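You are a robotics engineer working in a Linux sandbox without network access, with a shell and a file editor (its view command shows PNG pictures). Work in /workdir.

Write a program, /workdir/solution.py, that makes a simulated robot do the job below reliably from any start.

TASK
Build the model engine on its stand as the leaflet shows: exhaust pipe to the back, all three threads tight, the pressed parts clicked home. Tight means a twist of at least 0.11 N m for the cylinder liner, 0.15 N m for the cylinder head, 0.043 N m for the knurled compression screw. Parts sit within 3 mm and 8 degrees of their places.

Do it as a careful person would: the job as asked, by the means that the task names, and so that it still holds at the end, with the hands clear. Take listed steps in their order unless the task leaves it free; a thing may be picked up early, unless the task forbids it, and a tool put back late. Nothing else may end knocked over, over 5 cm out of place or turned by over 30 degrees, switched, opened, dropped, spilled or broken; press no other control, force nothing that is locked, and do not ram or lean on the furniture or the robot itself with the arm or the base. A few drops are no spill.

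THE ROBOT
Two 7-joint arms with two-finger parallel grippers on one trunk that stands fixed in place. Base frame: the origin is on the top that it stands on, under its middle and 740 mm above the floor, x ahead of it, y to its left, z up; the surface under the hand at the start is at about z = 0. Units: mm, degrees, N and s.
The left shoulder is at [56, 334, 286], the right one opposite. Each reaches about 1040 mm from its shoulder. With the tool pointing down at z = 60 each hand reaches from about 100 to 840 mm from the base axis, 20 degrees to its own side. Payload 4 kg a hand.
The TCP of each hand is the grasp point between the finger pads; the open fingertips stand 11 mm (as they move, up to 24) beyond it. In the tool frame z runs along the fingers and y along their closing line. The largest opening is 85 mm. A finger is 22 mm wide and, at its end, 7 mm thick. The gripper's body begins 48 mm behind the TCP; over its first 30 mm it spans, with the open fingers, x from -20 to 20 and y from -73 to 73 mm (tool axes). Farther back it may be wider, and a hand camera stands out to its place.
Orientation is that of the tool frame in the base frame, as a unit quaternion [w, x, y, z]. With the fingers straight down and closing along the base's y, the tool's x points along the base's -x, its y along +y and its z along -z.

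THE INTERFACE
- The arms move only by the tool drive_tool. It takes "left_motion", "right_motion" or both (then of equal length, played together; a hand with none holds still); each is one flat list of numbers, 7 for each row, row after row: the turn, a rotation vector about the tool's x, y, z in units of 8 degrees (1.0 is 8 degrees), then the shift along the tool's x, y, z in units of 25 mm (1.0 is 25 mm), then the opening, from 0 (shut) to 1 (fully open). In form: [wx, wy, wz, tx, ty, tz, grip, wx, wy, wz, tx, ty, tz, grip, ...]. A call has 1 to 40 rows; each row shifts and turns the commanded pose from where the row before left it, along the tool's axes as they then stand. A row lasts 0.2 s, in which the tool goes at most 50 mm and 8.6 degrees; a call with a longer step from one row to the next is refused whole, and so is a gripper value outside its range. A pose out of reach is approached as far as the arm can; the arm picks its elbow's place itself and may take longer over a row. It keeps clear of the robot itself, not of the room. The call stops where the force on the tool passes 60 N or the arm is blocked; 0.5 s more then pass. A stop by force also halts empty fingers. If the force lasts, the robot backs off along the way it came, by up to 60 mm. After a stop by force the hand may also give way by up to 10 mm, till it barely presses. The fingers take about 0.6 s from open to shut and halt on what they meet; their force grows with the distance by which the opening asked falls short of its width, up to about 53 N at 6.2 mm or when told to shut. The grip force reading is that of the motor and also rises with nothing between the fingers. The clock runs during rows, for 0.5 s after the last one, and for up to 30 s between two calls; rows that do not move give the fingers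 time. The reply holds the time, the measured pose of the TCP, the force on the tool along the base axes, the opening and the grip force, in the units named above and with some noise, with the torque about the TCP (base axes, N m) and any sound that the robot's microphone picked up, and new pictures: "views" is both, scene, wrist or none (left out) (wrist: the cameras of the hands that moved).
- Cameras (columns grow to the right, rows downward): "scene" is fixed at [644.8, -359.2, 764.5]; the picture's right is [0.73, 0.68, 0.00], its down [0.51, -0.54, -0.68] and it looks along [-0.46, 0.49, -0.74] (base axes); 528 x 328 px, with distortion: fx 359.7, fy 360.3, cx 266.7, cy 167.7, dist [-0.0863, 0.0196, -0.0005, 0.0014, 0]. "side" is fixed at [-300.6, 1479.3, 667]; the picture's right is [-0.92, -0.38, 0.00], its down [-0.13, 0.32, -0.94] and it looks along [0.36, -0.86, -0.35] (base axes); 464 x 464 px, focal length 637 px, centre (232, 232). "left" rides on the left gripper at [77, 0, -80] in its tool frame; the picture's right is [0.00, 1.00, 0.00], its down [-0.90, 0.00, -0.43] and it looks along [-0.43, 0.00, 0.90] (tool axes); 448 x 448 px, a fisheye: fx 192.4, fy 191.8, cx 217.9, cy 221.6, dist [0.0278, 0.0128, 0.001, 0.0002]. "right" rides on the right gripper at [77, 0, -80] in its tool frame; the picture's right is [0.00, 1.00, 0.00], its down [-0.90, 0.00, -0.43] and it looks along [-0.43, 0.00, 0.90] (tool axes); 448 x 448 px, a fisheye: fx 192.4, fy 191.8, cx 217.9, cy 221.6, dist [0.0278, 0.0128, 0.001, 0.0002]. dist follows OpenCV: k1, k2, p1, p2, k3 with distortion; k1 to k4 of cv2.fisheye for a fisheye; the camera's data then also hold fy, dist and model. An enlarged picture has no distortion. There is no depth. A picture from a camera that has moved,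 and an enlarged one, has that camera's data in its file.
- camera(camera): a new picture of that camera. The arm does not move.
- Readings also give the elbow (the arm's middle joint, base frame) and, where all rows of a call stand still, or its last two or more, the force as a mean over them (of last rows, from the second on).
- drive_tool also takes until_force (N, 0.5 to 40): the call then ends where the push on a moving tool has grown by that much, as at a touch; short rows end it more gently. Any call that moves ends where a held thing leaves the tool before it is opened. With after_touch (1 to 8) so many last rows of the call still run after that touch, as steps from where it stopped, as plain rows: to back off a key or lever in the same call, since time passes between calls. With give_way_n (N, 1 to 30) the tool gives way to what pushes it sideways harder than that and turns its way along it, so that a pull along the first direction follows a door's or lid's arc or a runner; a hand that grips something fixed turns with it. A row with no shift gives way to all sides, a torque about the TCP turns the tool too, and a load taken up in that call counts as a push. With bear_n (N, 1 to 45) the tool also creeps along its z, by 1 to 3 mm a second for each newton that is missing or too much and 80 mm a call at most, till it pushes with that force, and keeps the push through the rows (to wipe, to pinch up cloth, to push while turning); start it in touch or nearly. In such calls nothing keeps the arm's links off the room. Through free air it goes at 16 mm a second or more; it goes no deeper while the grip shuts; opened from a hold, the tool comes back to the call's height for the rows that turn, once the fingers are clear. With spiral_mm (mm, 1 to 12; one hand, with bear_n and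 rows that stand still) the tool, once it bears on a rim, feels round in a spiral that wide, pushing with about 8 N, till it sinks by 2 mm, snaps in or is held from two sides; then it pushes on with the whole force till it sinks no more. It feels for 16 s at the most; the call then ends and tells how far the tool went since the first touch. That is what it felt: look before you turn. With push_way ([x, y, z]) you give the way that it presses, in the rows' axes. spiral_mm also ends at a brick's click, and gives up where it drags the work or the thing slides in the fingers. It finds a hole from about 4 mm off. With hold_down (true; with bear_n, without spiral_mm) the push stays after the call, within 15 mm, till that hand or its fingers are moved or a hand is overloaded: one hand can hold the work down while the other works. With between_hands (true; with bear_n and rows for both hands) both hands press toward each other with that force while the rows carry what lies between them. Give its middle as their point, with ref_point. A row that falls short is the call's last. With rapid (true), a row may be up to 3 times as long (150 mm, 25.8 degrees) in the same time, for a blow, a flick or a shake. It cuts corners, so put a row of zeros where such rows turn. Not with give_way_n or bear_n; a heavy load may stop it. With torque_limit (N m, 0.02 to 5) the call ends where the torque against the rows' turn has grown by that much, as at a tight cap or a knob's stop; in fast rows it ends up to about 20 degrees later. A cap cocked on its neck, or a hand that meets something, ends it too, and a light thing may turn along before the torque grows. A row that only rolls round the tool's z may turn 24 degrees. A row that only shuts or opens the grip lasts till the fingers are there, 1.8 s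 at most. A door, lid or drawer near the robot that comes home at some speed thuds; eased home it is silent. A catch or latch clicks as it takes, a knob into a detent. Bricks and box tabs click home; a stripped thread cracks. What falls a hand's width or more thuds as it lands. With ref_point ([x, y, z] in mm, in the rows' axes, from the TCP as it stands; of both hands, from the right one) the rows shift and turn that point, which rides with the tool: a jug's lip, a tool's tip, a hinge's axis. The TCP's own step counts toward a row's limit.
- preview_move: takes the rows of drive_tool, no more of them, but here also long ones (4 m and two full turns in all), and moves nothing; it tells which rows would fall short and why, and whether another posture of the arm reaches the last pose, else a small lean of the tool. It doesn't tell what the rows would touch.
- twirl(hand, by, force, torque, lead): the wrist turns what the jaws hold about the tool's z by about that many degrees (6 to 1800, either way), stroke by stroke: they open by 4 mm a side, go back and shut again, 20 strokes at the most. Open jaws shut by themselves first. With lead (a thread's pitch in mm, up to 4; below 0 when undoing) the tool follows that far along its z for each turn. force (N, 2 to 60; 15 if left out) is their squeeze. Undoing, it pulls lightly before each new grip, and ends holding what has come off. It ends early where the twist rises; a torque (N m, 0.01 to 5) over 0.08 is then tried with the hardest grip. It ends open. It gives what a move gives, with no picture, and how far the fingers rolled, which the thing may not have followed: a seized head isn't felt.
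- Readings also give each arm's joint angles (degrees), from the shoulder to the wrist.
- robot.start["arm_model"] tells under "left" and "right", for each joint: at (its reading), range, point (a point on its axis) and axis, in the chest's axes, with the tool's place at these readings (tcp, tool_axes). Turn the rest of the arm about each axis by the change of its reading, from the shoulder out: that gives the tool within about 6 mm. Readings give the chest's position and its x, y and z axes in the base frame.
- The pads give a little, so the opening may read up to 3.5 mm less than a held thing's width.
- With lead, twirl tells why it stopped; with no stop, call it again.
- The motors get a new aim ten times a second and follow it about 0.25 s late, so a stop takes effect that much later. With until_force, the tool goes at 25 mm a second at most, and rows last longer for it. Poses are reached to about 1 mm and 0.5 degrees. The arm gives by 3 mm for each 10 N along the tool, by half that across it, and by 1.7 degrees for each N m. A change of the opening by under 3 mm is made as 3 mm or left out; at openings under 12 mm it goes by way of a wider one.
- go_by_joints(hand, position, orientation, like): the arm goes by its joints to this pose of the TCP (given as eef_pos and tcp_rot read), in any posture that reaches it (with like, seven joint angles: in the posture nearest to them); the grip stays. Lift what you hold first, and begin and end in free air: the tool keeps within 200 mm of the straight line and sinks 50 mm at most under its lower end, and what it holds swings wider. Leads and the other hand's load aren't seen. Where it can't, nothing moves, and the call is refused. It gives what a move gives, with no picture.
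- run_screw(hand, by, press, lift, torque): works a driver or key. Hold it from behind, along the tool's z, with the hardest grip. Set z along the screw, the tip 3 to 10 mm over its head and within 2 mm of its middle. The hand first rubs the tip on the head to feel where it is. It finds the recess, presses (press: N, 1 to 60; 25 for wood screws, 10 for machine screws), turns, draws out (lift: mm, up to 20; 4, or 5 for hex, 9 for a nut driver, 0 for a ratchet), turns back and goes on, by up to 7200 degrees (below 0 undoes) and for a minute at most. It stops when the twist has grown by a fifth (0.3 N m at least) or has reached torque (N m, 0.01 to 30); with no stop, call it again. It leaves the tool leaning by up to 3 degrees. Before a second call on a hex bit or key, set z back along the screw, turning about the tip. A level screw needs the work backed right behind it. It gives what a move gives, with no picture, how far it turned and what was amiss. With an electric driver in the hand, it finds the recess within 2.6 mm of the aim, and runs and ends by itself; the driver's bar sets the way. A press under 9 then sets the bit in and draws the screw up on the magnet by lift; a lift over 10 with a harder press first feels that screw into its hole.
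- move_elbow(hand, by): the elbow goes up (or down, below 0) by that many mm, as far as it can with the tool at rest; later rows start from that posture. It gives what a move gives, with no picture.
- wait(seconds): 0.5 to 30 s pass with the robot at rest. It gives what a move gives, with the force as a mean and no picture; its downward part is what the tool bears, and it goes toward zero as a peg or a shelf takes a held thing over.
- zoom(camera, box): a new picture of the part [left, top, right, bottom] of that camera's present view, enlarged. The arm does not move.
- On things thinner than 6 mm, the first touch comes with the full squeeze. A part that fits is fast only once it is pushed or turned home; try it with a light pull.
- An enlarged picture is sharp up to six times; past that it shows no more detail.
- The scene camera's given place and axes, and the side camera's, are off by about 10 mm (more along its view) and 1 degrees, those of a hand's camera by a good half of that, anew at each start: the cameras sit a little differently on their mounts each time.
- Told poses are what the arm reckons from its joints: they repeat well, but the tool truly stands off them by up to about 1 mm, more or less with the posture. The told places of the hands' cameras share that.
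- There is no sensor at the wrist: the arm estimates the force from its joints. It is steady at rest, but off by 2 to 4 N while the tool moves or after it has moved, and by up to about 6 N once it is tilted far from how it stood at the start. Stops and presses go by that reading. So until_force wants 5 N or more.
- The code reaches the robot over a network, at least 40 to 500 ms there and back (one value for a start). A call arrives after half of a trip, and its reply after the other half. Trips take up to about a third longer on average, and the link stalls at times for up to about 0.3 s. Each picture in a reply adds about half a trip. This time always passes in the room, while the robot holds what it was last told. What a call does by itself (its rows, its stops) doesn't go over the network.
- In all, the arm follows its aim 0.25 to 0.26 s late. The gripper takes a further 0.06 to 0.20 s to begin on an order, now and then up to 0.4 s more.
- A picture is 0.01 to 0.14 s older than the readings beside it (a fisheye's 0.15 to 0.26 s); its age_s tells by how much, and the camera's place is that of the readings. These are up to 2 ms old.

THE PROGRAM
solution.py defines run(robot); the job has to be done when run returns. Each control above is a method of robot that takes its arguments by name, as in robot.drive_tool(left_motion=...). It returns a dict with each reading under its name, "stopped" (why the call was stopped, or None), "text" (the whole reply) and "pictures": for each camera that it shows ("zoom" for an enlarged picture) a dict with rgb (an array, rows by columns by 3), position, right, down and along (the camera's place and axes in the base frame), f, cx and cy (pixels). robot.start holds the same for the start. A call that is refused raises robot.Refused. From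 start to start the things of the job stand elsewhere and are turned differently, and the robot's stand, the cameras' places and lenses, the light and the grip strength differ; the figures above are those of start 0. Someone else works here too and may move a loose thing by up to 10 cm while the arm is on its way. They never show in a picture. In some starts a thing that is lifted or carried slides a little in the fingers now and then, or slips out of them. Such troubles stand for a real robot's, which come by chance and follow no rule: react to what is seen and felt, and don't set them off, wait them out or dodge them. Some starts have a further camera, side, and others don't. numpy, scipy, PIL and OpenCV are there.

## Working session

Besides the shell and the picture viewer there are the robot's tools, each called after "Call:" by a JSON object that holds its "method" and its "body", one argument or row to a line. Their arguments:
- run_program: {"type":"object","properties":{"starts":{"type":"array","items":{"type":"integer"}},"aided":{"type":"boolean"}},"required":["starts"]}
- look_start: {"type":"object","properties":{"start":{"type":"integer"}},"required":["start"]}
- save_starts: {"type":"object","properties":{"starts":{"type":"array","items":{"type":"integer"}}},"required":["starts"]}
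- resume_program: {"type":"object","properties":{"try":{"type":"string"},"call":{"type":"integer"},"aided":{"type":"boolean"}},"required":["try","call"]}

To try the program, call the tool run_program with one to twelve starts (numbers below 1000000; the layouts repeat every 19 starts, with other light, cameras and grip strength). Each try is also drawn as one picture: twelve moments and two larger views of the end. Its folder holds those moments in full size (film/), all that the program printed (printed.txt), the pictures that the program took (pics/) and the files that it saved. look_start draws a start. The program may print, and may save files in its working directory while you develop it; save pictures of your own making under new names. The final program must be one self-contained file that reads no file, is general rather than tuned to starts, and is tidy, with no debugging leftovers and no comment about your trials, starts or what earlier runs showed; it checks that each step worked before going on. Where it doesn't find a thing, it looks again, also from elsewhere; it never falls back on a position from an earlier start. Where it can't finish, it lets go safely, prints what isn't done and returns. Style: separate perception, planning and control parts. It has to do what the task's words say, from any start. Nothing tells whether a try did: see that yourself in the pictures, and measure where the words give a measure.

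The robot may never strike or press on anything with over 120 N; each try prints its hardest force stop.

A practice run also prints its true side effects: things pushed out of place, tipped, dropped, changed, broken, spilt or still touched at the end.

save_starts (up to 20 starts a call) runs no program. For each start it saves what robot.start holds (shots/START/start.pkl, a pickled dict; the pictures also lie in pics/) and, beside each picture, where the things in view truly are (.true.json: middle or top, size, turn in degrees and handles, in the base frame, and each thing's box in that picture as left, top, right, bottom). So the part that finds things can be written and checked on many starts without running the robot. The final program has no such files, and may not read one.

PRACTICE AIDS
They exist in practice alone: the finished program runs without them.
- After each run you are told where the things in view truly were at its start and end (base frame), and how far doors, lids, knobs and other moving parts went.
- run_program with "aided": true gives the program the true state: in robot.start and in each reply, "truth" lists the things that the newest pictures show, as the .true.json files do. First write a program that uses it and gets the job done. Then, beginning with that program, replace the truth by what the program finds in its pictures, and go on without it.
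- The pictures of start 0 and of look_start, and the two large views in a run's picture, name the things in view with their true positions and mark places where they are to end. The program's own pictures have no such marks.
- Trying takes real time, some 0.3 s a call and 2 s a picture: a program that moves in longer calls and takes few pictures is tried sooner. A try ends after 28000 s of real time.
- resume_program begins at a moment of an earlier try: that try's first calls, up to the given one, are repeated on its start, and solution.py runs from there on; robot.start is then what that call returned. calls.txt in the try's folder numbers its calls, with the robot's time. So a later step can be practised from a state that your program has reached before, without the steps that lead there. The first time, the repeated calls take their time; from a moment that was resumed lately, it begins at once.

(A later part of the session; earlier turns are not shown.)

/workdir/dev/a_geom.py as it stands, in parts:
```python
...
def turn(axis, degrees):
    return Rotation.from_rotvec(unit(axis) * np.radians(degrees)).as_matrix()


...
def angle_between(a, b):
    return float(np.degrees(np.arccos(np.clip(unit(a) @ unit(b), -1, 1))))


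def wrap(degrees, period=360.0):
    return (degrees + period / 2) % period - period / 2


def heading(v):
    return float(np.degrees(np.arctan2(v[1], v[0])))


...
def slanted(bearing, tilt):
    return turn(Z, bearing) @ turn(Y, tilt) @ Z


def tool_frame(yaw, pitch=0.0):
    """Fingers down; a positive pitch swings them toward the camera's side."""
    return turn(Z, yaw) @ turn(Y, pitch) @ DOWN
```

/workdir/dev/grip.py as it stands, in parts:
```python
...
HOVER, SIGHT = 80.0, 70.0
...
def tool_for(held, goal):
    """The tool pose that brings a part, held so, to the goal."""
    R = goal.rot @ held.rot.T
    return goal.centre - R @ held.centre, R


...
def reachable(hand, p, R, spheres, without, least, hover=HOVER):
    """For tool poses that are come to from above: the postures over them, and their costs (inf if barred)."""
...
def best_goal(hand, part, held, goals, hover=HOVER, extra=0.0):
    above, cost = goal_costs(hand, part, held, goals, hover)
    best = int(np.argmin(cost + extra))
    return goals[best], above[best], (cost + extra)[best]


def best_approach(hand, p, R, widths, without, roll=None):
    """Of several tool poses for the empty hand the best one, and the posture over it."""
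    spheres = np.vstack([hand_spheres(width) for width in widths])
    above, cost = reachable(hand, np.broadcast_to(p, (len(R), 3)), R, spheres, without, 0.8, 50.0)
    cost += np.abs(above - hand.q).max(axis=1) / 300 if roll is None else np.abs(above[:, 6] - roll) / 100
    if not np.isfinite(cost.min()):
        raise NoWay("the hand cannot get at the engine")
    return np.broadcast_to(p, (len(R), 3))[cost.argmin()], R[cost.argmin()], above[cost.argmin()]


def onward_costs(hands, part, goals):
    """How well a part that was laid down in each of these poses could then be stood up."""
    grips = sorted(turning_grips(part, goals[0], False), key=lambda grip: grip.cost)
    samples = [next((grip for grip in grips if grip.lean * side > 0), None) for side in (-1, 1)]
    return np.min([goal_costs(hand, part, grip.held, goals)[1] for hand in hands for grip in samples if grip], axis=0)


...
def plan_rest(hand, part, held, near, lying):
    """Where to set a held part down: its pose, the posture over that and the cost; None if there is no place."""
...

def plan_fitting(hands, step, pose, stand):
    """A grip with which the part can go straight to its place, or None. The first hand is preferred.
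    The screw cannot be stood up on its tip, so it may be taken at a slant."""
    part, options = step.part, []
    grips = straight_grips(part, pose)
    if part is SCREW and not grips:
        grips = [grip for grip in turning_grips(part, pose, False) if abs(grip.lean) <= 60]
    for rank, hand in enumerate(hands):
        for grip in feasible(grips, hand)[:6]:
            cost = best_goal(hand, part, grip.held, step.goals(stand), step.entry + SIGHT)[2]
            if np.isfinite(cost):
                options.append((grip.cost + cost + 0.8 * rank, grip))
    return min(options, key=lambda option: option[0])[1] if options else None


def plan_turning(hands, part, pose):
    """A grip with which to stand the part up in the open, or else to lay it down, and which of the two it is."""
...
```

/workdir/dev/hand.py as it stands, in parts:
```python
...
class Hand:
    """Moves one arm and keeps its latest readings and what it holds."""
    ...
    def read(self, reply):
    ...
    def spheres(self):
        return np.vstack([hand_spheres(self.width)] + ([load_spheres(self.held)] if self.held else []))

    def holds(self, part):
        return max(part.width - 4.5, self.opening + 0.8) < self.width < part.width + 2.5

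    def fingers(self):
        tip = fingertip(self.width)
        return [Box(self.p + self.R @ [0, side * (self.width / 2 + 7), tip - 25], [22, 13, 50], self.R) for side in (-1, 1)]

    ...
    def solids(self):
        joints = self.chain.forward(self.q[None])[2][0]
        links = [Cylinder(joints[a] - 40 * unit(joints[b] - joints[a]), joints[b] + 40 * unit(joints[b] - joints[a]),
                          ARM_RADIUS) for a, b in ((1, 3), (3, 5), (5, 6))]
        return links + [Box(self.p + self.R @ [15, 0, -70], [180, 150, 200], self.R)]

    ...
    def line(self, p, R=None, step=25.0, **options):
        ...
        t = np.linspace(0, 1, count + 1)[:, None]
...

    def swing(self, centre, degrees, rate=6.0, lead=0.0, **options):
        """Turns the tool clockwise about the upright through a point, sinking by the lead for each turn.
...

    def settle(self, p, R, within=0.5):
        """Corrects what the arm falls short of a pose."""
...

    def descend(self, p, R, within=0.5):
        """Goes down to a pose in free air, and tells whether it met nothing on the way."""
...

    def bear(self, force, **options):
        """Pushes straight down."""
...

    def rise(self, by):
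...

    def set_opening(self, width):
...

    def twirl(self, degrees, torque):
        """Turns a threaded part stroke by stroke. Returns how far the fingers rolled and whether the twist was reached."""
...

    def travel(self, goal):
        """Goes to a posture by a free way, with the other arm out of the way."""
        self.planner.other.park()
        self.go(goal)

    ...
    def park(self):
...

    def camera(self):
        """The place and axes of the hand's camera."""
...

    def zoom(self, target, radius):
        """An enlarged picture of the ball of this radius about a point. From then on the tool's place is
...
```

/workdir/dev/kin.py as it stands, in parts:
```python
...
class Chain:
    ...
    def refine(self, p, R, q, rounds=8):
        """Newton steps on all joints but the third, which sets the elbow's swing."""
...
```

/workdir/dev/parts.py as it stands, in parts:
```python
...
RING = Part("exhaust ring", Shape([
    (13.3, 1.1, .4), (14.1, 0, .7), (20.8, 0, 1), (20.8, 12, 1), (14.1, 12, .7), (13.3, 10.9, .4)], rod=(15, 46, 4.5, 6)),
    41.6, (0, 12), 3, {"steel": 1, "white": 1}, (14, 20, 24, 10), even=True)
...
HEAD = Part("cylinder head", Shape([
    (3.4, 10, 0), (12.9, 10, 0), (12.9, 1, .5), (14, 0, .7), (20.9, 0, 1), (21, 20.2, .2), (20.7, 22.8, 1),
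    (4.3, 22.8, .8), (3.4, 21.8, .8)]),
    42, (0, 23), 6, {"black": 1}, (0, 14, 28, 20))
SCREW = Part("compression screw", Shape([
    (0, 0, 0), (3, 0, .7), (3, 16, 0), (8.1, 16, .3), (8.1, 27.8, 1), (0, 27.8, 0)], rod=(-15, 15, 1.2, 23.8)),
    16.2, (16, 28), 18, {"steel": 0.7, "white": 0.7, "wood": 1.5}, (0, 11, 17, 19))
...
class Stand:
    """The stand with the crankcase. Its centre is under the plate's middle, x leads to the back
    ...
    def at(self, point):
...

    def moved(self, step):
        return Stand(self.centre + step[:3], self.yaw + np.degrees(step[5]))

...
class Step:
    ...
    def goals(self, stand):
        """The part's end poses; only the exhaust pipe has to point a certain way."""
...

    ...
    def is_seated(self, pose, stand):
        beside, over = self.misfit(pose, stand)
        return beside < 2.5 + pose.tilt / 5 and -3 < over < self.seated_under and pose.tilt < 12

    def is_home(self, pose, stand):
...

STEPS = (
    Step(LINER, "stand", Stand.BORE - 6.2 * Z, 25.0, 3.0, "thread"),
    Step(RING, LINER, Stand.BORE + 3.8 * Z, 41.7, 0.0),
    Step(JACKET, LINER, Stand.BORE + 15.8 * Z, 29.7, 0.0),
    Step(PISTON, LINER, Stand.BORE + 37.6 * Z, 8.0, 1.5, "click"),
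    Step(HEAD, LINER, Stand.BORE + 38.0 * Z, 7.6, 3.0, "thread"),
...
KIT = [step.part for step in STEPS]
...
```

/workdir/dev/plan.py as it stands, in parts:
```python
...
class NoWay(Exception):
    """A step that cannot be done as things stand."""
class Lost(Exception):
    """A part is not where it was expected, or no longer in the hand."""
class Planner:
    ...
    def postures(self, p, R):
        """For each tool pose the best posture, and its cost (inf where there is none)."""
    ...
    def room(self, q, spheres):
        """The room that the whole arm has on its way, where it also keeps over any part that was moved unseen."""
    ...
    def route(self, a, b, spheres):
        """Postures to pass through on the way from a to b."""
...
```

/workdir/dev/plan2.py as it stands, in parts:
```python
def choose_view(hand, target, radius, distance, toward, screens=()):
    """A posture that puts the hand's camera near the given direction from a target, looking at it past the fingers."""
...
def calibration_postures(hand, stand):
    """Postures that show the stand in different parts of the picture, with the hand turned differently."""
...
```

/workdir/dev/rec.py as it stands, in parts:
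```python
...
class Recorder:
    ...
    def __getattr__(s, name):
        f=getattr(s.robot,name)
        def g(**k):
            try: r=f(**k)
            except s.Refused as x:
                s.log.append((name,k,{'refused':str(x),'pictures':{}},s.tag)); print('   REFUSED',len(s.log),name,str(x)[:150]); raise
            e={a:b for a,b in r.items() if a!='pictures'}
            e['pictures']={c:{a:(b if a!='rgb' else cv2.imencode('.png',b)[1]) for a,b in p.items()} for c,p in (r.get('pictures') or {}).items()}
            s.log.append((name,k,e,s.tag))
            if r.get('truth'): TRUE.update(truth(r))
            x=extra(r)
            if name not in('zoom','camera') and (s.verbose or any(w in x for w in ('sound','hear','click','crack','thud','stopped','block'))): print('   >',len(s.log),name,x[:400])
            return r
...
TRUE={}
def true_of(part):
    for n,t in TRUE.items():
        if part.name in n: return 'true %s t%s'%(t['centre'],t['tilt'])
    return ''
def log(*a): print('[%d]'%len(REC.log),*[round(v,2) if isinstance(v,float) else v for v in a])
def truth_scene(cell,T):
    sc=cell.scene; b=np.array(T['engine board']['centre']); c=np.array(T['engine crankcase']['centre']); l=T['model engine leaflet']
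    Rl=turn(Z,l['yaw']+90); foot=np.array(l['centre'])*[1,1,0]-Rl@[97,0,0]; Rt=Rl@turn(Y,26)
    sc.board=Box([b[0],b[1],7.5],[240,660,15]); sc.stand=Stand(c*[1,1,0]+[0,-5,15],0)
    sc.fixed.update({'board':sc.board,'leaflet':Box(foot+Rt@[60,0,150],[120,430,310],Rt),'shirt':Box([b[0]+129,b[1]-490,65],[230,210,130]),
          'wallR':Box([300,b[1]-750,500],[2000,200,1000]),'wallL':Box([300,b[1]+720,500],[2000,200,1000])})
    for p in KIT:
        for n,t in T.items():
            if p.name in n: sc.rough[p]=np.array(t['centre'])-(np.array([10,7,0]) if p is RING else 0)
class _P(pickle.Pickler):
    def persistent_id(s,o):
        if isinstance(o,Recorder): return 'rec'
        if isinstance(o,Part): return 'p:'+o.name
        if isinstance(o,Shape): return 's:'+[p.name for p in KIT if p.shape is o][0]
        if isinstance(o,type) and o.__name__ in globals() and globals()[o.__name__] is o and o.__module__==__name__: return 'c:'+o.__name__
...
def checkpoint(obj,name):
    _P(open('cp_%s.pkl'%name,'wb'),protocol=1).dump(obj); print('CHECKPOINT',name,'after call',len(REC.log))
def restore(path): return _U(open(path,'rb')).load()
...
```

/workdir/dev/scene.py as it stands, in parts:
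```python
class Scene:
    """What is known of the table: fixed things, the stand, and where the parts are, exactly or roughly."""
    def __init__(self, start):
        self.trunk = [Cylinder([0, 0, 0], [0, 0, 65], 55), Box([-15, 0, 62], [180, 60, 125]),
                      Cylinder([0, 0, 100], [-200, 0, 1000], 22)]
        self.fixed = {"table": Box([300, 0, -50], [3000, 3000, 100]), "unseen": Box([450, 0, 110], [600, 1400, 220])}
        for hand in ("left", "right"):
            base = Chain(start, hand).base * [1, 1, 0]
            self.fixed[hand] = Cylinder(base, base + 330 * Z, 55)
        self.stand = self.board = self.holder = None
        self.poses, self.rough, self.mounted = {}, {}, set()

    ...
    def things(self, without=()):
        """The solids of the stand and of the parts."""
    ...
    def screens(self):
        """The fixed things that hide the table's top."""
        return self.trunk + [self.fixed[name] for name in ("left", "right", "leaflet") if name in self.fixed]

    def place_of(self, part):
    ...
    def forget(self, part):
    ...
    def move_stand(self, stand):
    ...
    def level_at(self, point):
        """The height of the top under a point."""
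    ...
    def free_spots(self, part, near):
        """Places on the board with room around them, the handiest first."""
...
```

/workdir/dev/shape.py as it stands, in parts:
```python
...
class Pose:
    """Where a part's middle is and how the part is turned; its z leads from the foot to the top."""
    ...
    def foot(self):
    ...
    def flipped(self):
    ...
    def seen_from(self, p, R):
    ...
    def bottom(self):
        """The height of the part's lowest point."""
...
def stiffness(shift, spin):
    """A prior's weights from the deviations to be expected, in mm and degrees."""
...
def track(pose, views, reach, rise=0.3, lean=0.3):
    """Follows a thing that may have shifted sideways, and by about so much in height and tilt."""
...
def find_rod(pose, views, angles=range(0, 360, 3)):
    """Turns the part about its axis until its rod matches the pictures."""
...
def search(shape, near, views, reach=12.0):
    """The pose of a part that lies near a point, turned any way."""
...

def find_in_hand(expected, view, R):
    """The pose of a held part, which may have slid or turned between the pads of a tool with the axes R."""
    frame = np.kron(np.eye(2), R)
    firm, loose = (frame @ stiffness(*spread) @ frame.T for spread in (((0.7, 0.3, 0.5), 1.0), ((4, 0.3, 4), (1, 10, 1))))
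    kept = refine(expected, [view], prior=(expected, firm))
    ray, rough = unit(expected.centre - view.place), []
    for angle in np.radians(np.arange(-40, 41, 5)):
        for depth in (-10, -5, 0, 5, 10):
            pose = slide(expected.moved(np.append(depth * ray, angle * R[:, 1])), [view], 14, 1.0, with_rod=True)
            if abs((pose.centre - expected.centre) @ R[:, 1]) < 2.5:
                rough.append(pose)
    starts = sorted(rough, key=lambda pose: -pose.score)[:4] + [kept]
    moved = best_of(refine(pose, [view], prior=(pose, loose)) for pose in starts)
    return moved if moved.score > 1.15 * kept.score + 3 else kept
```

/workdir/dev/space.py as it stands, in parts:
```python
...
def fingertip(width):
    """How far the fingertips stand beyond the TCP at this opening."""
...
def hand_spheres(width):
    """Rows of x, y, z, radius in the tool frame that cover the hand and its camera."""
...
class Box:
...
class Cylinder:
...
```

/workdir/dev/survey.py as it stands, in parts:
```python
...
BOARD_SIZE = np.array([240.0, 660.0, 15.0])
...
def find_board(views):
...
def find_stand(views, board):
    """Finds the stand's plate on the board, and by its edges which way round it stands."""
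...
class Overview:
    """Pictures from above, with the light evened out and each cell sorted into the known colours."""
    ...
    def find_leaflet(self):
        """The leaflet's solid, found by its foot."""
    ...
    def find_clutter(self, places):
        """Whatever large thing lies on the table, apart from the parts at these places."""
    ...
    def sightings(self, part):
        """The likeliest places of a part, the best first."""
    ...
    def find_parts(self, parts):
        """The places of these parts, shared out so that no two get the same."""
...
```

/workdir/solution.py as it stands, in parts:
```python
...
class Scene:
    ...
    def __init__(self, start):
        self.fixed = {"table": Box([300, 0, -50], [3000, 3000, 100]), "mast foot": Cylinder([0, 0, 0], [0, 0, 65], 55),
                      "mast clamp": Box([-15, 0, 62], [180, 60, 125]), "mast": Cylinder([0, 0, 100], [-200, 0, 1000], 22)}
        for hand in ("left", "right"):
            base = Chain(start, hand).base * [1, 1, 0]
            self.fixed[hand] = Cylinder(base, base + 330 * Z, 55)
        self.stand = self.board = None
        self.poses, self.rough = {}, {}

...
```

```bash
cd /workdir/dev; python3 - <<'E'
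def sub(f,a,b):
    s=open(f).read(); assert s.count(a)==1,(f,a,s.count(a)); open(f,'w').write(s.replace(a,b))
sub('parts.py','return Stand(self.centre + step[:3], self.yaw','return Stand(self.centre + step[:3] * [1, 1, 0], self.yaw')
sub('parts.py','beside < 2.5 + pose.tilt / 5','beside < 4 + pose.tilt / 5')
sub('scene.py','self.stand = self.board = self.holder = None','self.stand = self.board = None')
sub('scene.py','("left", "right", "leaflet")','("left", "right", "leaflet", "holder")')
sub('shape.py','''def find_in_hand(''','''def rested(pose, views, level):
    """A part that seems to stand nearly square on a top is taken to stand quite so, if the pictures allow it."""
    tilt = 180 * round(pose.tilt / 180)
    if abs(pose.tilt - tilt) > 7 or abs(pose.bottom() - level) > 4:
        return pose
    square = Pose(pose.shape, [*pose.centre[:2], level + pose.shape.length / 2], turn(Z, pose.yaw) @ turn(X, tilt))
    square = refine(square, views, (0.7, 0.5, 0.35, 0.3), prior=(square, stiffness((3, 3, 0.05), (0.02, 0.02, 1))))
    return square if square.score > 0.7 * pose.score else pose


def find_in_hand(''')
E
cat > lookout.py <<'E'


# ----------------------------------------------------------------------------
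# Control: leading the cameras about
# ----------------------------------------------------------------------------

SWEEPS = [[(x, y) for y in (380, 190, 0, -380, -190) for x in (170, 440)],
          [(x, y) for y in (480, 285, 95, -480, -285, -95) for x in (110, 320)]]
GOOD_FIT, POOR_FIT = 0.5, 0.36
TABLE_HALF_WIDTH = 630.0


class Lookout:
    """Takes the pictures that are needed and keeps the scene up to date."""

    def __init__(self, hands, scene):
        self.hands, self.scene = hands, scene

    def handiest(self, point):
        """Both hands, first the one that is better placed for a point."""
        def awkwardness(hand):
            reach = np.linalg.norm((point - hand.chain.base)[:2])
            return max(reach - 330, 4 * (330 - reach)) - 80 * (not hand.parked)
        return sorted(self.hands, key=awkwardness)

    def screened(self, views, thing):
        """Tells the views what may hide a thing from them."""
        for view in views:
            view.blockers = view.near_things + self.scene.screens() + self.scene.things((thing,))
        return views

    def view_from(self, hand, point, radius, distance, toward, screens=()):
        """A list of the picture from that side, which is empty if the camera cannot get there."""
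        posture = choose_view(hand, point, radius, distance, toward, screens)
        if posture is None or not hand.can_reach(posture):
            return []
        hand.travel(posture)
        return [hand.zoom(point, radius)]

    def views_around(self, hand, point, radius, distance, screens=()):
        views, first = [], heading(hand.camera()[0] - point)
        for bearing, tilt in ((0, 28), (120, 28), (240, 28), (60, 28), (180, 28), (300, 28), (0, 0)):
            if len(views) < 3:
                views += self.view_from(hand, point, radius, distance, slanted(first + bearing, tilt), screens)
        return views

    def views_from_above(self, stations):
        return [view for x, y in stations
                for view in self.view_from(self.hands[int(y < -50)], np.array([x, y, 10.0]), 185, 460, Z)]

    def survey(self):
        """Maps the table and finds how the hands' cameras sit."""
        views = []
        for stations in SWEEPS:
            views += self.views_from_above(stations)
            board = find_board(views)
            self.scene.stand = board and find_stand(views, board)
            if self.scene.stand:
                break
        else:
            raise NoWay("the board with the stand is not to be seen")
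        self.map_table(views)
        for hand in self.handiest(self.scene.stand.centre):
            self.calibrate(hand)
        self.map_table(views)
        if len(self.scene.rough) < len(KIT):
            self.map_table(views + self.views_from_above(SWEEPS[1]))

    def map_table(self, views):
        scene = self.scene
        board = scene.board = find_board(views) or scene.board
        scene.fixed.pop("leaflet", None)
        leaflet = Overview(views, board, scene.screens() + scene.stand.solids()).find_leaflet()
        scene.fixed["leaflet"] = leaflet or Box(board.centre + board.rot @ [330, 0, 140], [200, 700, 300], board.rot)
        overview = Overview(views, board, scene.screens() + scene.stand.solids())
        scene.rough = overview.find_parts(KIT)
        scene.fixed.pop("unseen", None)
        scene.fixed.update(board=board, clutter=overview.find_clutter(scene.rough))
        for side in (-1, 1):
            scene.fixed[side] = Box([300, board.centre[1] + side * (TABLE_HALF_WIDTH + 100), 500], [2000, 200, 1000])
        log("map", board.centre, scene.stand.centre, leaflet is not None, [(p.name[-4:], miss(p, q)) for p, q in scene.rough.items()])

    def calibrate(self, hand):
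        views = []
        for _ in range(2):
            for posture in calibration_postures(hand, self.scene.stand):
                if hand.can_reach(posture):
                    hand.travel(posture)
                    views.append(hand.zoom(self.scene.stand.at([0, 0, 35]), 115))
            stand = calibrate(hand, views, self.scene.stand)
            log("calibrated", hand.name, len(views), stand.centre, stand.yaw, stand.fit, hand.mount[0])
            if stand.fit > 0.45:
                self.scene.stand = stand
                return
            hand.mount, views = (np.zeros(3), np.eye(3)), []
            self.find_stand_again()
        raise NoWay("the %s camera does not show the stand well enough" % hand.name)

    def find_stand_again(self):
        x, y, _ = self.scene.stand.centre
        stand = find_stand(self.views_from_above([(x, y + 90), (x, y - 90)]), self.scene.board)
        if stand is None:
            raise NoWay("the stand is no longer to be seen")
        self.scene.move_stand(stand)

    def locate(self, part):
        """The exact pose of a part. It is sought at its last place, then around there, then all over the table."""
        for place, least in self.likely_places(part):
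            pose = self.measure(part, place)
            if pose and pose.fit > least:
                self.scene.forget(part)
                self.scene.poses[part] = pose
                if part is SCREW and pose.tilt < 5 and abs(pose.foot[2] - BOARD_SIZE[2]) < 3:
                    self.scene.fixed["holder"] = Cylinder(pose.foot, pose.foot + 14 * Z, 12.5)
                return pose
        raise NoWay("the %s is nowhere to be seen" % part.name)

    def likely_places(self, part):
        scene, sweeps = self.scene, SWEEPS
        last = scene.place_of(part)
        if last is not None:
            yield last, GOOD_FIT
            sweeps = [[last[:2] + [0, 60], last[:2] - [0, 60]]] + SWEEPS
        scene.mounted.discard(part)
        for stations in sweeps:
            views = self.views_from_above(stations)
            if views:
                for place in Overview(views, scene.board, scene.screens() + scene.things((part,))).sightings(part):
                    yield place, POOR_FIT

    def measure(self, part, near):
        """The pose that suits the part best near a point, or None if the place cannot be seen."""
        scene, views = self.scene, []
        screens = scene.screens() + scene.things((part,)) + [scene.fixed["clutter"]]
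        for hand in self.handiest(near):
            if len(views) < 2:
                views += self.views_around(hand, near, part.shape.reach + 16, 215, screens)
        if len(self.screened(views, part)) < 2:
            return None
        pose = track(scene.poses[part], views, 5, 3, 4) if part in scene.mounted else None
        if pose is None or pose.fit < GOOD_FIT:
            pose = search(part.shape, near, views)
            pose = pose.flipped() if part.even and pose.tilt > 90 else pose
        elif part.shape.rod:
            pose = find_rod(pose, views)
        pose = rested(pose, views, scene.level_at(pose.centre))
        log("measured", part.name, views[0].hand.name, len(views), pose.centre, "tilt %.1f fit %.2f" % (pose.tilt, pose.fit), true_of(part))
        return pose

    def glance(self, hand, thing, pose, reach, point=None):
        """Follows a thing in one picture from where the hand is."""
        view = hand.zoom(pose.centre, pose.shape.reach + 12) if point is None else hand.zoom(point, 45)
        return track(pose, self.screened([view], thing), reach)

    def follow_engine(self, hand, thing, point):
        """Shifts the whole engine to where the stand, or a part on it, is seen. Tells whether it was seen."""
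        scene = self.scene
        known = scene.stand if thing == "stand" else scene.poses[thing]
        seen = self.glance(hand, thing, known, 6, point if thing == "stand" else None)
        log("follow", getattr(thing, "name", thing), seen.centre - known.centre, "fit %.2f" % seen.fit)
        if seen.fit > POOR_FIT:
            scene.move_stand(seen if thing == "stand" else scene.stand.moved(np.append(seen.centre - known.centre, 0 * Z)))
        return seen.fit > POOR_FIT

    def check_held(self, hand):
        """Looks how the part sits in the hand, and tells whether it has kept its seat."""
        if hand.width < hand.opening + 0.8:
            raise Lost("the %s slipped out of the fingers" % hand.part.name)
        view = hand.zoom(hand.load().centre, hand.part.shape.reach + 12)
        view.blockers, before = hand.fingers(), hand.held
        seen = find_in_hand(hand.load(), view, hand.R)
        hand.held = seen.seen_from(hand.p, hand.R)
        log("in hand", hand.held.centre - before.centre, np.degrees(np.cross(before.axis, hand.held.axis)), "fit %.2f" % seen.fit, seen.centre, true_of(hand.part))
        return np.linalg.norm(hand.held.centre - before.centre) < 2 and angle_between(hand.held.axis, before.axis) < 3

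    def review(self):
        """Pictures of the engine from three sides; the stand is followed in them."""
        scene = self.scene
        for _ in range(2):
            hand = next((hand for hand in self.hands if hand.part), self.handiest(scene.stand.centre)[0])
            views = self.views_around(hand, scene.stand.at([0, 0, 70]), 105, 270)
            if views:
                stand = track(scene.stand, self.screened(views, "stand"), 9)
                log("review", hand.name, len(views), stand.centre, stand.yaw, stand.fit)
                if stand.fit > POOR_FIT:
                    scene.move_stand(stand)
                    return views
            self.find_stand_again()
        raise NoWay("the engine cannot be made out")

    def inspect(self, step, views):
        """How a part sits on the engine in the pictures of a review."""
        part = step.part
        expected = step.goal(self.scene.stand, self.scene.poses[part].yaw)
        pose = track(expected, self.screened(views, part), 3, 3, 2)
        pose = find_rod(pose, views) if part.shape.rod else pose
        log("inspect", part.name, pose.centre - expected.centre, "tilt %.1f yaw %.1f fit %.2f" % (pose.tilt, pose.yaw, pose.fit), true_of(part))
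        return pose

    def bar_lag(self, hand):
        """By how many degrees the screw's bar lags behind the open fingers that stand around it."""
        yaw = heading(hand.R[:, 0])
        screw = Pose(SCREW.shape, hand.p - (SCREW.hold + fingertip(SCREW.width) - SCREW.shape.length / 2) * Z, turn(Z, yaw))
        views = self.screened([hand.zoom(screw.centre + 8 * Z, 26)], SCREW)
        screw = find_rod(track(screw, views, 3, 1.5), views, range(-12, 50, 2))
        log("bar", wrap(screw.yaw - yaw, 180), screw.centre, screw.fit, true_of(SCREW))
        return wrap(screw.yaw - yaw, 180)
E
cat > handler.py <<'E'


# ----------------------------------------------------------------------------
# Control: taking, setting down and fitting parts
# ----------------------------------------------------------------------------

class Handler:
    def __init__(self, hands, scene, lookout):
        self.hands, self.scene, self.lookout = hands, scene, lookout

    def take(self, grip):
        """Takes a part and lifts it."""
        hand, part = grip.hand, grip.part
        hand.set_opening(grip.opening)
        hand.travel(grip.posture)
        seen = self.lookout.glance(hand, part, grip.pose, 3)
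        log("hover", hand.name, "lean", grip.lean, seen.centre - grip.pose.centre, "fit %.2f" % seen.fit)
        if seen.fit < 0.3 or np.linalg.norm(seen.centre - grip.pose.centre) > 3.5:
            raise Lost("the %s is no longer where it was seen" % part.name)
        p = grip.p + seen.centre - grip.pose.centre
        if not hand.descend(p, grip.R):
            raise Lost("the fingers met something on the way to the %s" % part.name)
        hand.set_opening(part.width - part.squeeze)
        if not hand.holds(part):
            hand.set_opening(grip.opening)
            raise Lost("the fingers did not close on the %s" % part.name)
        hand.part, hand.held = part, seen.seen_from(hand.p, hand.R)
        hand.held.centre[1] = 0
        self.scene.forget(part)
        hand.rise(HOVER)
        self.lookout.check_held(hand)

    def let_go(self, hand, pose, rise):
        part, hand.part, hand.held = hand.part, None, None
        self.scene.poses[part] = pose
        hand.set_opening(part.width + 9)
        hand.rise(rise)

    def set_down(self, hand, lying):
        """Puts the held part on a free place of the board, standing or lying if that can be done."""
        part, near = hand.part, hand.load().centre
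        for _ in range(3):
            rest = plan_rest(hand, part, hand.held, near, lying) or plan_rest(hand, part, hand.held, near, not lying)
            goal, posture, _ = rest or plan_any_rest(hand, near)
            log("set down at", goal.centre, goal.tilt)
            hand.travel(posture)
            if self.lookout.check_held(hand):
                break
        p, R = tool_for(hand.held, goal)
        if hand.descend(p + 5 * Z, R, 1.0):
            hand.line(p - 4 * Z, R, step=1.0, until_force=5)
        log("set down", hand.p - p)
        self.let_go(hand, hand.load(), HOVER)

    def insert(self, hand, step):
        """Brings the held part onto its seat, and tells whether it got there."""
        for _ in range(5):
            goal, posture, cost = best_goal(hand, step.part, hand.held, step.goals(self.scene.stand), step.entry + SIGHT)
            if not np.isfinite(cost):
                break
            hand.travel(posture)
            if not self.lookout.check_held(hand):
                continue
            if not self.lookout.follow_engine(hand, step.host, goal.at(step.entry)):
                self.lookout.review()
            elif self.lower(hand, step, step.goal(self.scene.stand, goal.yaw)):
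                return True
        return False

    def lower(self, hand, step, goal):
        p, R = tool_for(hand.held, goal)
        if hand.descend(p + (step.entry + 4) * Z, R, 0.4):
            hand.line(p + (step.rest - 1.5) * Z, R, step=2, until_force=6)
            log("touch", hand.p - p)
            hand.bear(7)
            log("bear", hand.p - p, "rest", step.rest)
            if hand.p[2] - p[2] > step.seated_under:
                hand.bear(9, spiral_mm=4)
                log("spiral", hand.p - p, hand.stopped)
            if hand.p[2] - p[2] < step.seated_under and np.linalg.norm((hand.p - p)[:2]) < 4.5:
                return True
        hand.line(p + (step.entry + SIGHT) * Z, R, step=10)
        return False

    def recover(self, step):
        """Notes where a lost part may be, and draws the hands back."""
        scene = self.scene
        for hand in self.hands:
            if hand.part:
                seat, place = step.goal(scene.stand, hand.load().yaw, step.rest), hand.load().centre
                if np.linalg.norm((place - seat.centre)[:2]) < 12:
                    scene.poses[step.part] = seat
                    scene.mounted.add(step.part)
                else:
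                    scene.rough[step.part] = np.append(place[:2], scene.level_at(place) + step.part.shape.radius)
                hand.part = hand.held = None
            if not hand.parked and hand.planner.room(hand.q[None], hand.spheres())[0] < 15:
                hand.rise(HOVER)


# ----------------------------------------------------------------------------
# Control: making parts fast
# ----------------------------------------------------------------------------

TWIST, KNURL_TWIST = 0.3, 0.25
PRESSES = (15, 22, 30, 38, 45)
BAR_ROOM, PIPE_AT = 40.0, 36.0


class Fastener:
    def __init__(self, scene, lookout):
        self.scene, self.lookout = scene, lookout

    def come_to(self, part, height, opening, yaws=range(0, 360, 15), roll=None):
        """Brings a hand down over a seated part, with the TCP at this height over the part's foot."""
        def place():
            return self.scene.poses[part].foot + height * Z

        frames = np.array([tool_frame(yaw) for yaw in yaws])
        hands = self.lookout.handiest(place())
        hand, _, R, posture = best_approach(hands, place(), frames, opening, (part,), roll)
        hand.set_opening(opening)
        hand.travel(posture)
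        if not self.lookout.follow_engine(hand, HEAD if part is SCREW else part, None):
            raise Lost("the %s is not on its seat" % part.name)
        if not hand.descend(place(), R, 0.4):
            raise Lost("the fingers met something at the %s" % part.name)
        return hand

    def tighten(self, part):
        """Screws a part down until a further turn no longer moves it."""
        hand = self.come_to(part, part.hold + fingertip(part.width), part.width + 9)
        for _ in range(7):
            rolled, reached = hand.twirl(1500, TWIST)
            log("twirl", rolled, reached, hand.p)
            if reached and rolled < 20:
                break
        hand.rise(HOVER)
        return reached and rolled < 20

    def start_screw(self, hand):
        """Turns the screw into its thread while it is still held."""
        upright = angle_between(hand.R[:, 2], -Z) < 10
        degrees = min(120.0 if upright else 45.0, hand.q[6] - hand.chain.low[6] - 15)
        hand.swing(hand.load().centre, max(0.0, degrees), lead=1.0, torque_limit=KNURL_TWIST)

    def tighten_screw(self):
        """Turns the knurl half a turn at a time, with the bar between the pads, until the pads slip on it."""
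        yaw = self.scene.poses[SCREW].yaw
        hand = self.come_to(SCREW, SCREW.hold + fingertip(SCREW.width), BAR_ROOM, (yaw, yaw + 180), roll=70)
        centre, stiff, tight = hand.p.copy(), False, False
        hand.swing(centre, -self.lookout.bar_lag(hand), rate=8)
        for _ in range(20):
            hand.set_opening(SCREW.width - 3)
            if not hand.holds(SCREW):
                hand.set_opening(BAR_ROOM)
                raise Lost("the fingers did not close on the %s" % SCREW.name)
            asked = 22.0 if stiff else np.clip(hand.q[6] + 90, 40, 180)
            rolled = hand.swing(centre, asked, lead=1.0, torque_limit=KNURL_TWIST)
            stopped = bool(hand.stopped)
            hand.set_opening(BAR_ROOM)
            lag = self.lookout.bar_lag(hand)
            log("stroke", asked, rolled, stopped, hand.p - centre, hand.q[6])
            tight, stiff = stiff and rolled - lag < 8, stopped or lag > 8
            if tight:
                break
            hand.swing(centre, -lag - 180 * (hand.q[6] + lag < -45), rate=8)
            hand.settle(np.append(centre[:2], hand.p[2]), tool_frame(heading(hand.R[:, 1]) - 90))
        hand.rise(HOVER)
        return tight

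    def press(self, part):
        """Presses a part home with the shut fingertips, harder and harder until it clicks."""
        hand = self.come_to(part, part.shape.length + fingertip(0) + 6, 0.0)
        start = hand.p.copy()
        hand.line(start - 12 * Z, step=2, until_force=6)
        log("press touch", hand.p - start + 6 * Z)
        for force in PRESSES:
            hand.bear(force)
            log("press", force, hand.p - start + 6 * Z, hand.clicked)
            if hand.clicked:
                break
        hand.line(start + HOVER * Z, step=12)
        return hand.clicked

    def turn_pipe(self, error):
        """Takes the exhaust pipe loosely between the fingers and swings it round."""
        ring = self.scene.poses[RING]
        frames = np.array([tool_frame(ring.yaw + flip, pitch) for flip in (0, 180) for pitch in (-30, -15, 0, 15, 30)])
        places = ring.centre + PIPE_AT * ring.rot[:, 0] - (fingertip(12) - 6) * frames[:, :, 2]
        hand, p, R, posture = best_approach(self.lookout.handiest(ring.centre), places, frames, 24.0, (RING,))
        hand.set_opening(24)
        hand.travel(posture)
        hand.zoom(ring.centre, 60)
        if hand.descend(p, R):
            hand.set_opening(10)
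            hand.swing(ring.centre, np.clip(error, -40, 40), rate=3, until_force=12)
            hand.set_opening(24)
        hand.rise(HOVER)
E
cat > job.py <<'E'


# ----------------------------------------------------------------------------
# The job
# ----------------------------------------------------------------------------

class Job:
    def __init__(self, robot):
        self.scene = Scene(robot.start)
        self.hands = [Hand(robot, name, self.scene) for name in ("left", "right")]
        for hand, other in zip(self.hands, self.hands[::-1]):
            hand.planner.other = other
        self.lookout = Lookout(self.hands, self.scene)
        self.handler = Handler(self.hands, self.scene, self.lookout)
        self.fastener = Fastener(self.scene, self.lookout)
        self.done = []

    def build(self):
        for hand in self.hands:
            hand.rise(max(0.0, 390 - hand.p[2]))
        self.lookout.survey()
        for step in STEPS:
            checkpoint(self, step.part.name.split()[-1])
            self.install(step)
            self.done.append(step)
            print("The %s is in place." % step.part.name)

    def install(self, step):
        for hand in self.hands:
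            hand.clicked = False
        for _ in range(14):
            try:
                if self.seat(step) and self.fasten(step) and self.check(step):
                    return
            except Lost as trouble:
                print("Looking again: %s." % trouble)
                self.handler.recover(step)
        raise NoWay("the %s would not go on" % step.part.name)

    def seat(self, step):
        """Brings a part a move nearer to its seat, and tells whether it is on it."""
        part, scene = step.part, self.scene
        pose = self.lookout.locate(part)
        if step.is_seated(pose, scene.stand):
            scene.mounted.add(part)
            return True
        hands = self.lookout.handiest(pose.centre)
        grip, lying = plan_fitting(hands, step, pose, scene.stand), None
        if grip is None:
            grip, lying = plan_turning(hands, part, pose)
        self.handler.take(grip)
        if lying is not None or not self.handler.insert(grip.hand, step):
            self.handler.set_down(grip.hand, bool(lying))
            return False
        if part is SCREW:
            self.fastener.start_screw(grip.hand)
        self.handler.let_go(grip.hand, step.goal(scene.stand, grip.hand.load().yaw, step.rest), step.entry + 40)
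        scene.mounted.add(part)
        return True

    def fasten(self, step):
        if step.fastening == "thread":
            return self.fastener.tighten(step.part)
        if step.fastening == "knurl":
            return self.fastener.tighten_screw()
        return step.fastening is None or self.fastener.press(step.part)

    def check(self, step):
        """Looks whether a part is at its place, and sets the exhaust pipe right if it has turned."""
        scene, views = self.scene, self.lookout.review()
        pose = self.lookout.inspect(step, views)
        if pose.fit < POOR_FIT or not step.is_home(pose, scene.stand):
            return False
        scene.poses[step.part] = step.goal(scene.stand, pose.yaw)
        for _ in range(6 * (RING in scene.mounted)):
            scene.poses[RING] = STEPS[1].goal(scene.stand, self.lookout.inspect(STEPS[1], views).yaw)
            error = wrap(scene.poses[RING].yaw - scene.stand.yaw)
            if abs(error) < 4:
                break
            self.fastener.turn_pipe(error)
            views = self.lookout.review()
        return True

    def finish(self):
        """Leaves the hands empty and clear."""
        for hand in self.hands:
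            if hand.part:
                self.handler.set_down(hand, False)
        for hand in self.hands:
            hand.park()
E
python3 - <<'E'
def sub(f,a,b):
    s=open(f).read(); assert s.count(a)==1,(f,a,s.count(a)); open(f,'w').write(s.replace(a,b))
s=open('grip.py').read(); a=s.index('def best_approach'); b=s.index('def onward_costs')
s=s[:a]+'''def best_approach(hands, p, R, opening, without, roll=None):
    """Of several tool poses for an empty hand the best: the hand, the pose and the posture over it."""
    p = np.broadcast_to(p, (len(R), 3))
    for hand in hands:
        above, cost = reachable(hand, p, R, hand_spheres(opening), without, 0.8, 60.0)
        cost += np.abs(above - hand.q).max(axis=1) / 300 if roll is None else np.abs(above[:, 6] - roll) / 100
        best = cost.argmin()
        if np.isfinite(cost[best]):
            return hand, p[best], R[best], above[best]
    raise NoWay("neither hand can get at the engine")


'''+s[b:]
s=s.replace('''def plan_fitting(''','''def plan_any_rest(hand, near):
    """A place to put the held part as it hangs in the hand."""
    load = hand.load()
    for spot in hand.planner.scene.free_spots(hand.part, near):
        goal = Pose(load.shape, spot + (load.centre[2] - load.bottom()) * Z, load.rot)
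        p, R = tool_for(hand.held, goal)
        posture, cost = hand.planner.postures((p + HOVER * Z)[None], R[None])
        if np.isfinite(cost[0]):
            return goal, posture[0], cost[0]
    raise NoWay("there is no place to put the %s" % hand.part.name)


def plan_fitting(''')
open('grip.py','w').write(s)
sub('hand.py','''    def travel(self, goal):''','''    def can_reach(self, goal):
        self.planner.other.park()
        try:
            return bool(self.planner.route(self.q, goal, self.spheres()))
        except NoWay:
            return False

    def travel(self, goal):''')
s=open('rec.py').read()
a=s.index('def truth_scene'); b=s.index('class _P(')
s=s[:a]+'''def miss(part,q):
    for n,t in TRUE.items():
        if part.name in n: return round(float(np.linalg.norm((q-t['centre'])[:2])))
'''+s[b:]
s=s.replace("return 'true %s t%s'%(t['centre'],t['tilt'])","return 'true %s t%s y%s'%(t['centre'],t['tilt'],t['yaw'])")
s=s.replace("""; print('CHECKPOINT',name,'after call',len(REC.log))""","""; print('CP',name,len(REC.log))""")
s=s.replace("any(w in x for w in ('sound','hear','click','crack','thud','stopped','block'))","(any(w in x for w in ('sound','hear','click','crack','thud','stopped','block')) and 'changed by as much' not in x and 'torque asked' not in x)")
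s=s.replace("def g(**k):\n            try: r=f(**k)","def g(**k):\n            try: r=f(**k)")
open('rec.py','w').write(s)
E
cat > t3.py <<'E'
def main(robot):
    import traceback
    job=Job(robot)
    try: job.build(); print('ALL DONE')
    except Exception: traceback.print_exc(file=__import__('sys').stdout)
    job.finish()
E
cat > build.sh <<'E'
cd /workdir/dev; cat a_geom.py kin.py space.py view.py shape.py parts.py survey.py scene.py plan.py plan2.py grip.py hand.py lookout.py handler.py job.py rec.py $@ > ../solution.py; python3 -m pyflakes ../solution.py 2>/dev/null | head; python3 -c "import ast;ast.parse(open('../solution.py').read())"
E
sh build.sh t3.py; python3 -m pyflakes --version; wc ../solution.py
```

```text
  2274  13492 111251 ../solution.py
python3.13: No module named pyflakes
```

```bash
cd /workdir/dev; cat > lint.py <<'E'
import dis,builtins,types,ast,sys,re
src=open('/workdir/solution.py').read(); code=compile(src,'s','exec'); g={'__name__':'m'}; exec(code,g)
used=set()
def walk(c):
    for i in dis.get_instructions(c):
        if i.opname in('LOAD_GLOBAL','LOAD_NAME'):
            used.add(i.argval)
            if i.opname=='LOAD_GLOBAL' and i.argval not in g and not hasattr(builtins,i.argval) and i.argval!='REC': print('undefined',i.argval,'in',c.co_name)
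    for k in c.co_consts:
        if isinstance(k,types.CodeType): walk(k)
walk(code)
t=ast.parse(src); defs={n.name for n in ast.walk(t) if isinstance(n,(ast.FunctionDef,ast.ClassDef))}|{n.attr for n in ast.walk(t) if isinstance(n,ast.Attribute) and isinstance(n.ctx,ast.Store)}|{n.id for n in ast.walk(t) if isinstance(n,ast.Name) and isinstance(n.ctx,ast.Store)}
loads={n.attr for n in ast.walk(t) if isinstance(n,ast.Attribute) and isinstance(n.ctx,ast.Load)}
import numpy as np,cv2,copy
from scipy.spatial.transform import Rotation
known=set().union(*(dir(x) for x in (np,np.ndarray,np.linalg,np.random,np.random.Generator,cv2,dict,list,set,str,Rotation,copy)))
print('unknown attrs',sorted(loads-defs-known))
print('unused',sorted(n for n in g if n not in used and not n.startswith('__')), sorted(n.name for c in ast.walk(t) if isinstance(c,ast.ClassDef) for n in c.body if isinstance(n,ast.FunctionDef) and n.name not in loads and not n.name.startswith('__')))
E
sed -i 's/python3 -m pyflakes.*$/python3 lint.py/' build.sh; sh build.sh t3.py
```

```text
unknown attrs ['Pickler', 'Unpickler', '__module__', 'drive_tool', 'go_by_joints', 'print_exc', 'stdout']
unused ['restore', 'run', 'time'] ['persistent_id', 'persistent_load']
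```

Call:
{"method": "run_program", "body": {
  "starts": [104,100,21],
  "aided": true
}}

```text
start 104: the program ran to its end; ended at 129 s after 56 calls; force stops 0; side effects: none; picture: runs/026_start104/film.png
truly, at the start (base frame, mm): exhaust ring middle [265.0, 287.0, 21.0], turned -55.0 degrees; finned jacket middle [418.0, 182.0, 26.0], turned -147.0 degrees; fuel tank middle [431.0, -112.0, 45.0], turned 164.0 degrees; cylinder liner middle [176.0, -14.0, 23.0], turned 161.0 degrees; contra piston middle [370.0, 280.0, 23.0], turned -90.0 degrees; cylinder head middle [262.0, -350.0, 12.0], turned 45.0 degrees; knurled compression screw middle [375.0, -270.0, 29.0], turned -90.0 degrees; intake venturi middle [424.0, 107.0, 23.0], turned -170.0 degrees; air filter middle [420.0, 8.0, 27.0], turned 91.0 degrees; tank cap middle [291.0, -147.0, 22.0], turned 91.0 degrees; model engine leaflet middle [596.0, 51.0, 133.0], turned -87.0 degrees; engine crankcase middle [275.0, 10.0, 59.0], turned -90.0 degrees; engine board middle [315.0, 10.0, 15.0], turned -90.0 degrees; club t-shirt middle [444.0, -465.0, 35.0], its own corners (two of the hem, then the upper outer ends) [[363.0, -461.0, 2.0], [439.0, -442.0, 1.0], [460.0, -563.0, 1.0], [383.0, -392.0, 3.0]], the middle of its top edge [535.0, -518.0, 2.0], 17% lying open
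truly, at the end (base frame, mm): exhaust ring middle [265.0, 287.0, 21.0], turned -55.0 degrees; finned jacket middle [418.0, 182.0, 26.0], turned -147.0 degrees; fuel tank middle [431.0, -112.0, 45.0], turned 164.0 degrees; cylinder liner middle [176.0, -14.0, 23.0], turned 161.0 degrees; contra piston middle [370.0, 280.0, 23.0], turned -90.0 degrees; cylinder head middle [262.0, -350.0, 12.0], turned 45.0 degrees; knurled compression screw middle [375.0, -270.0, 29.0], turned -90.0 degrees; intake venturi middle [424.0, 107.0, 23.0], turned -170.0 degrees; air filter middle [420.0, 8.0, 27.0], turned 91.0 degrees; tank cap middle [291.0, -147.0, 22.0], turned 91.0 degrees
[26] map [314.    4.    7.5] [274.  -2.  15.] True [('iner', 8), ('ring', 16), ('cket', 4), ('ston', 6), ('head', 13), ('crew', 7), ('turi', 5), ('lter', 4), ('tank', 7), (' cap', 7)]
[38] calibrated right 6 [275.82   5.75  15.  ] 0.13 0.62 [ 4.52 -3.33 -1.36]
[38] calibrated left 0 [275.82   5.75  15.  ] 0.13 0.0 [0. 0. 0.]
[46] calibrated left 0 [276.   2.  15.] 0.5 0.0 [0. 0. 0.]
Traceback (most recent call last):
  File "solution.py", line 2272, in main
    try: job.build(); print('ALL DONE')
         ~~~~~~~~~^^
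  File "solution.py", line 2139, in build
    self.lookout.survey()
    ~~~~~~~~~~~~~~~~~~~^^
  File "solution.py", line 1776, in survey
    self.calibrate(hand)
    ~~~~~~~~~~~~~~^^^^^^
  File "solution.py", line 1809, in calibrate
    raise NoWay("the %s camera does not show the stand well enough" % hand.name)
<run_path>.NoWay: the left camera does not show the stand well enough

start 100: the program ran to its end; ended at 144 s after 56 calls; force stops 0; side effects: none; picture: runs/026_start100/film.png
truly, at the start (base frame, mm): exhaust ring middle [215.0, 287.0, 21.0], turned -55.0 degrees; finned jacket middle [357.0, -60.0, 26.0], turned -33.0 degrees; fuel tank middle [363.0, -150.0, 45.0], turned -177.0 degrees; cylinder liner middle [173.0, 209.0, 31.0], turned 52.0 degrees; contra piston middle [320.0, 280.0, 23.0], turned -90.0 degrees; cylinder head middle [231.0, -148.0, 27.0], turned -134.0 degrees; knurled compression screw middle [325.0, -270.0, 29.0], turned -90.0 degrees; intake venturi middle [384.0, -9.0, 23.0], turned -94.0 degrees; air filter middle [376.0, 233.0, 27.0], turned -79.0 degrees; tank cap middle [205.0, -297.0, 22.0], turned -109.0 degrees; model engine leaflet middle [548.0, 33.0, 133.0], turned -91.0 degrees; engine board middle [265.0, 10.0, 15.0], turned -90.0 degrees; engine crankcase middle [225.0, 10.0, 59.0], turned -90.0 degrees; club t-shirt middle [394.0, -465.0, 35.0], its own corners (two of the hem, then the upper outer ends) [[313.0, -461.0, 2.0], [389.0, -442.0, 1.0], [410.0, -563.0, 1.0], [333.0, -392.0, 3.0]], the middle of its top edge [485.0, -518.0, 2.0], 17% lying open
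truly, at the end (base frame, mm): exhaust ring middle [215.0, 287.0, 21.0], turned -55.0 degrees; finned jacket middle [357.0, -60.0, 26.0], turned -33.0 degrees; fuel tank middle [363.0, -150.0, 45.0], turned -177.0 degrees; cylinder liner middle [173.0, 209.0, 31.0], turned 52.0 degrees; contra piston middle [320.0, 280.0, 23.0], turned -90.0 degrees; cylinder head middle [231.0, -148.0, 27.0], turned -134.0 degrees; knurled compression screw middle [325.0, -270.0, 29.0], turned -90.0 degrees; intake venturi middle [384.0, -9.0, 23.0], turned -94.0 degrees; air filter middle [376.0, 233.0, 27.0], turned -79.0 degrees; tank cap middle [205.0, -297.0, 22.0], turned -109.0 degrees
[26] map [264.    6.    7.5] [226.   4.  15.] True [('iner', 3), ('ring', 11), ('cket', 1), ('ston', 3), ('head', 5), ('crew', 6), ('turi', 6), ('lter', 4), ('tank', 4), (' cap', 6)]
[38] calibrated right 6 [225.43   4.96  15.  ] -0.02 0.62 [1.75 1.43 2.53]
[38] calibrated left 0 [225.43   4.96  15.  ] -0.02 0.0 [0. 0. 0.]
[46] calibrated left 0 [226.   6.  15.] 0.0 0.0 [0. 0. 0.]
Traceback (most recent call last):
  File "solution.py", line 2272, in main
    try: job.build(); print('ALL DONE')
         ~~~~~~~~~^^
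  File "solution.py", line 2139, in build
    self.lookout.survey()
    ~~~~~~~~~~~~~~~~~~~^^
  File "solution.py", line 1776, in survey
    self.calibrate(hand)
    ~~~~~~~~~~~~~~^^^^^^
  File "solution.py", line 1809, in calibrate
    raise NoWay("the %s camera does not show the stand well enough" % hand.name)
<run_path>.NoWay: the left camera does not show the stand well enough

start 21: the program ran to its end; ended at 140 s after 55 calls; force stops 0; side effects: none; picture: runs/026_start21/film.png
truly, at the start (base frame, mm): exhaust ring middle [215.0, 287.0, 21.0], turned -55.0 degrees; finned jacket middle [274.0, 164.0, 26.0], turned 142.0 degrees; fuel tank middle [268.0, -157.0, 45.0], turned 66.0 degrees; cylinder liner middle [88.0, 184.0, 16.0], turned -147.0 degrees; contra piston middle [320.0, 280.0, 23.0], turned -90.0 degrees; cylinder head middle [132.0, -275.0, 21.0], turned -103.0 degrees; knurled compression screw middle [325.0, -270.0, 29.0], turned -90.0 degrees; intake venturi middle [372.0, -6.0, 23.0], turned -169.0 degrees; air filter middle [352.0, 147.0, 27.0], turned 124.0 degrees; tank cap middle [256.0, -333.0, 12.0], turned -47.0 degrees; model engine leaflet middle [511.0, -52.0, 133.0], turned -89.0 degrees; engine crankcase middle [225.0, 10.0, 59.0], turned -90.0 degrees; engine board middle [265.0, 10.0, 15.0], turned -90.0 degrees
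truly, at the end (base frame, mm): exhaust ring middle [215.0, 287.0, 21.0], turned -55.0 degrees; finned jacket middle [274.0, 164.0, 26.0], turned 142.0 degrees; fuel tank middle [268.0, -157.0, 45.0], turned 66.0 degrees; cylinder liner middle [88.0, 184.0, 16.0], turned -147.0 degrees; contra piston middle [320.0, 280.0, 23.0], turned -90.0 degrees; cylinder head middle [132.0, -275.0, 21.0], turned -103.0 degrees; knurled compression screw middle [325.0, -270.0, 29.0], turned -90.0 degrees; intake venturi middle [372.0, -6.0, 23.0], turned -169.0 degrees; air filter middle [352.0, 147.0, 27.0], turned 124.0 degrees; tank cap middle [256.0, -333.0, 12.0], turned -47.0 degrees
[25] map [270.    8.    7.5] [230.   4.  15.] True [('iner', 6), ('ring', 10), ('cket', 6), ('ston', 4), ('head', 14), ('crew', 5), ('turi', 2), ('lter', 5), ('tank', 5), (' cap', 2)]
[37] calibrated right 6 [224.72   4.9   15.  ] -0.12 0.61 [-3.78 -5.25 14.5 ]
[37] calibrated left 0 [224.72   4.9   15.  ] -0.12 0.0 [0. 0. 0.]
[45] calibrated left 0 [230.   6.  15.] 0.5 0.0 [0. 0. 0.]
Traceback (most recent call last):
  File "solution.py", line 2272, in main
    try: job.build(); print('ALL DONE')
         ~~~~~~~~~^^
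  File "solution.py", line 2139, in build
    self.lookout.survey()
    ~~~~~~~~~~~~~~~~~~~^^
  File "solution.py", line 1776, in survey
    self.calibrate(hand)
    ~~~~~~~~~~~~~~^^^^^^
  File "solution.py", line 1809, in calibrate
    raise NoWay("the %s camera does not show the stand well enough" % hand.name)
<run_path>.NoWay: the left camera does not show the stand well enough
```

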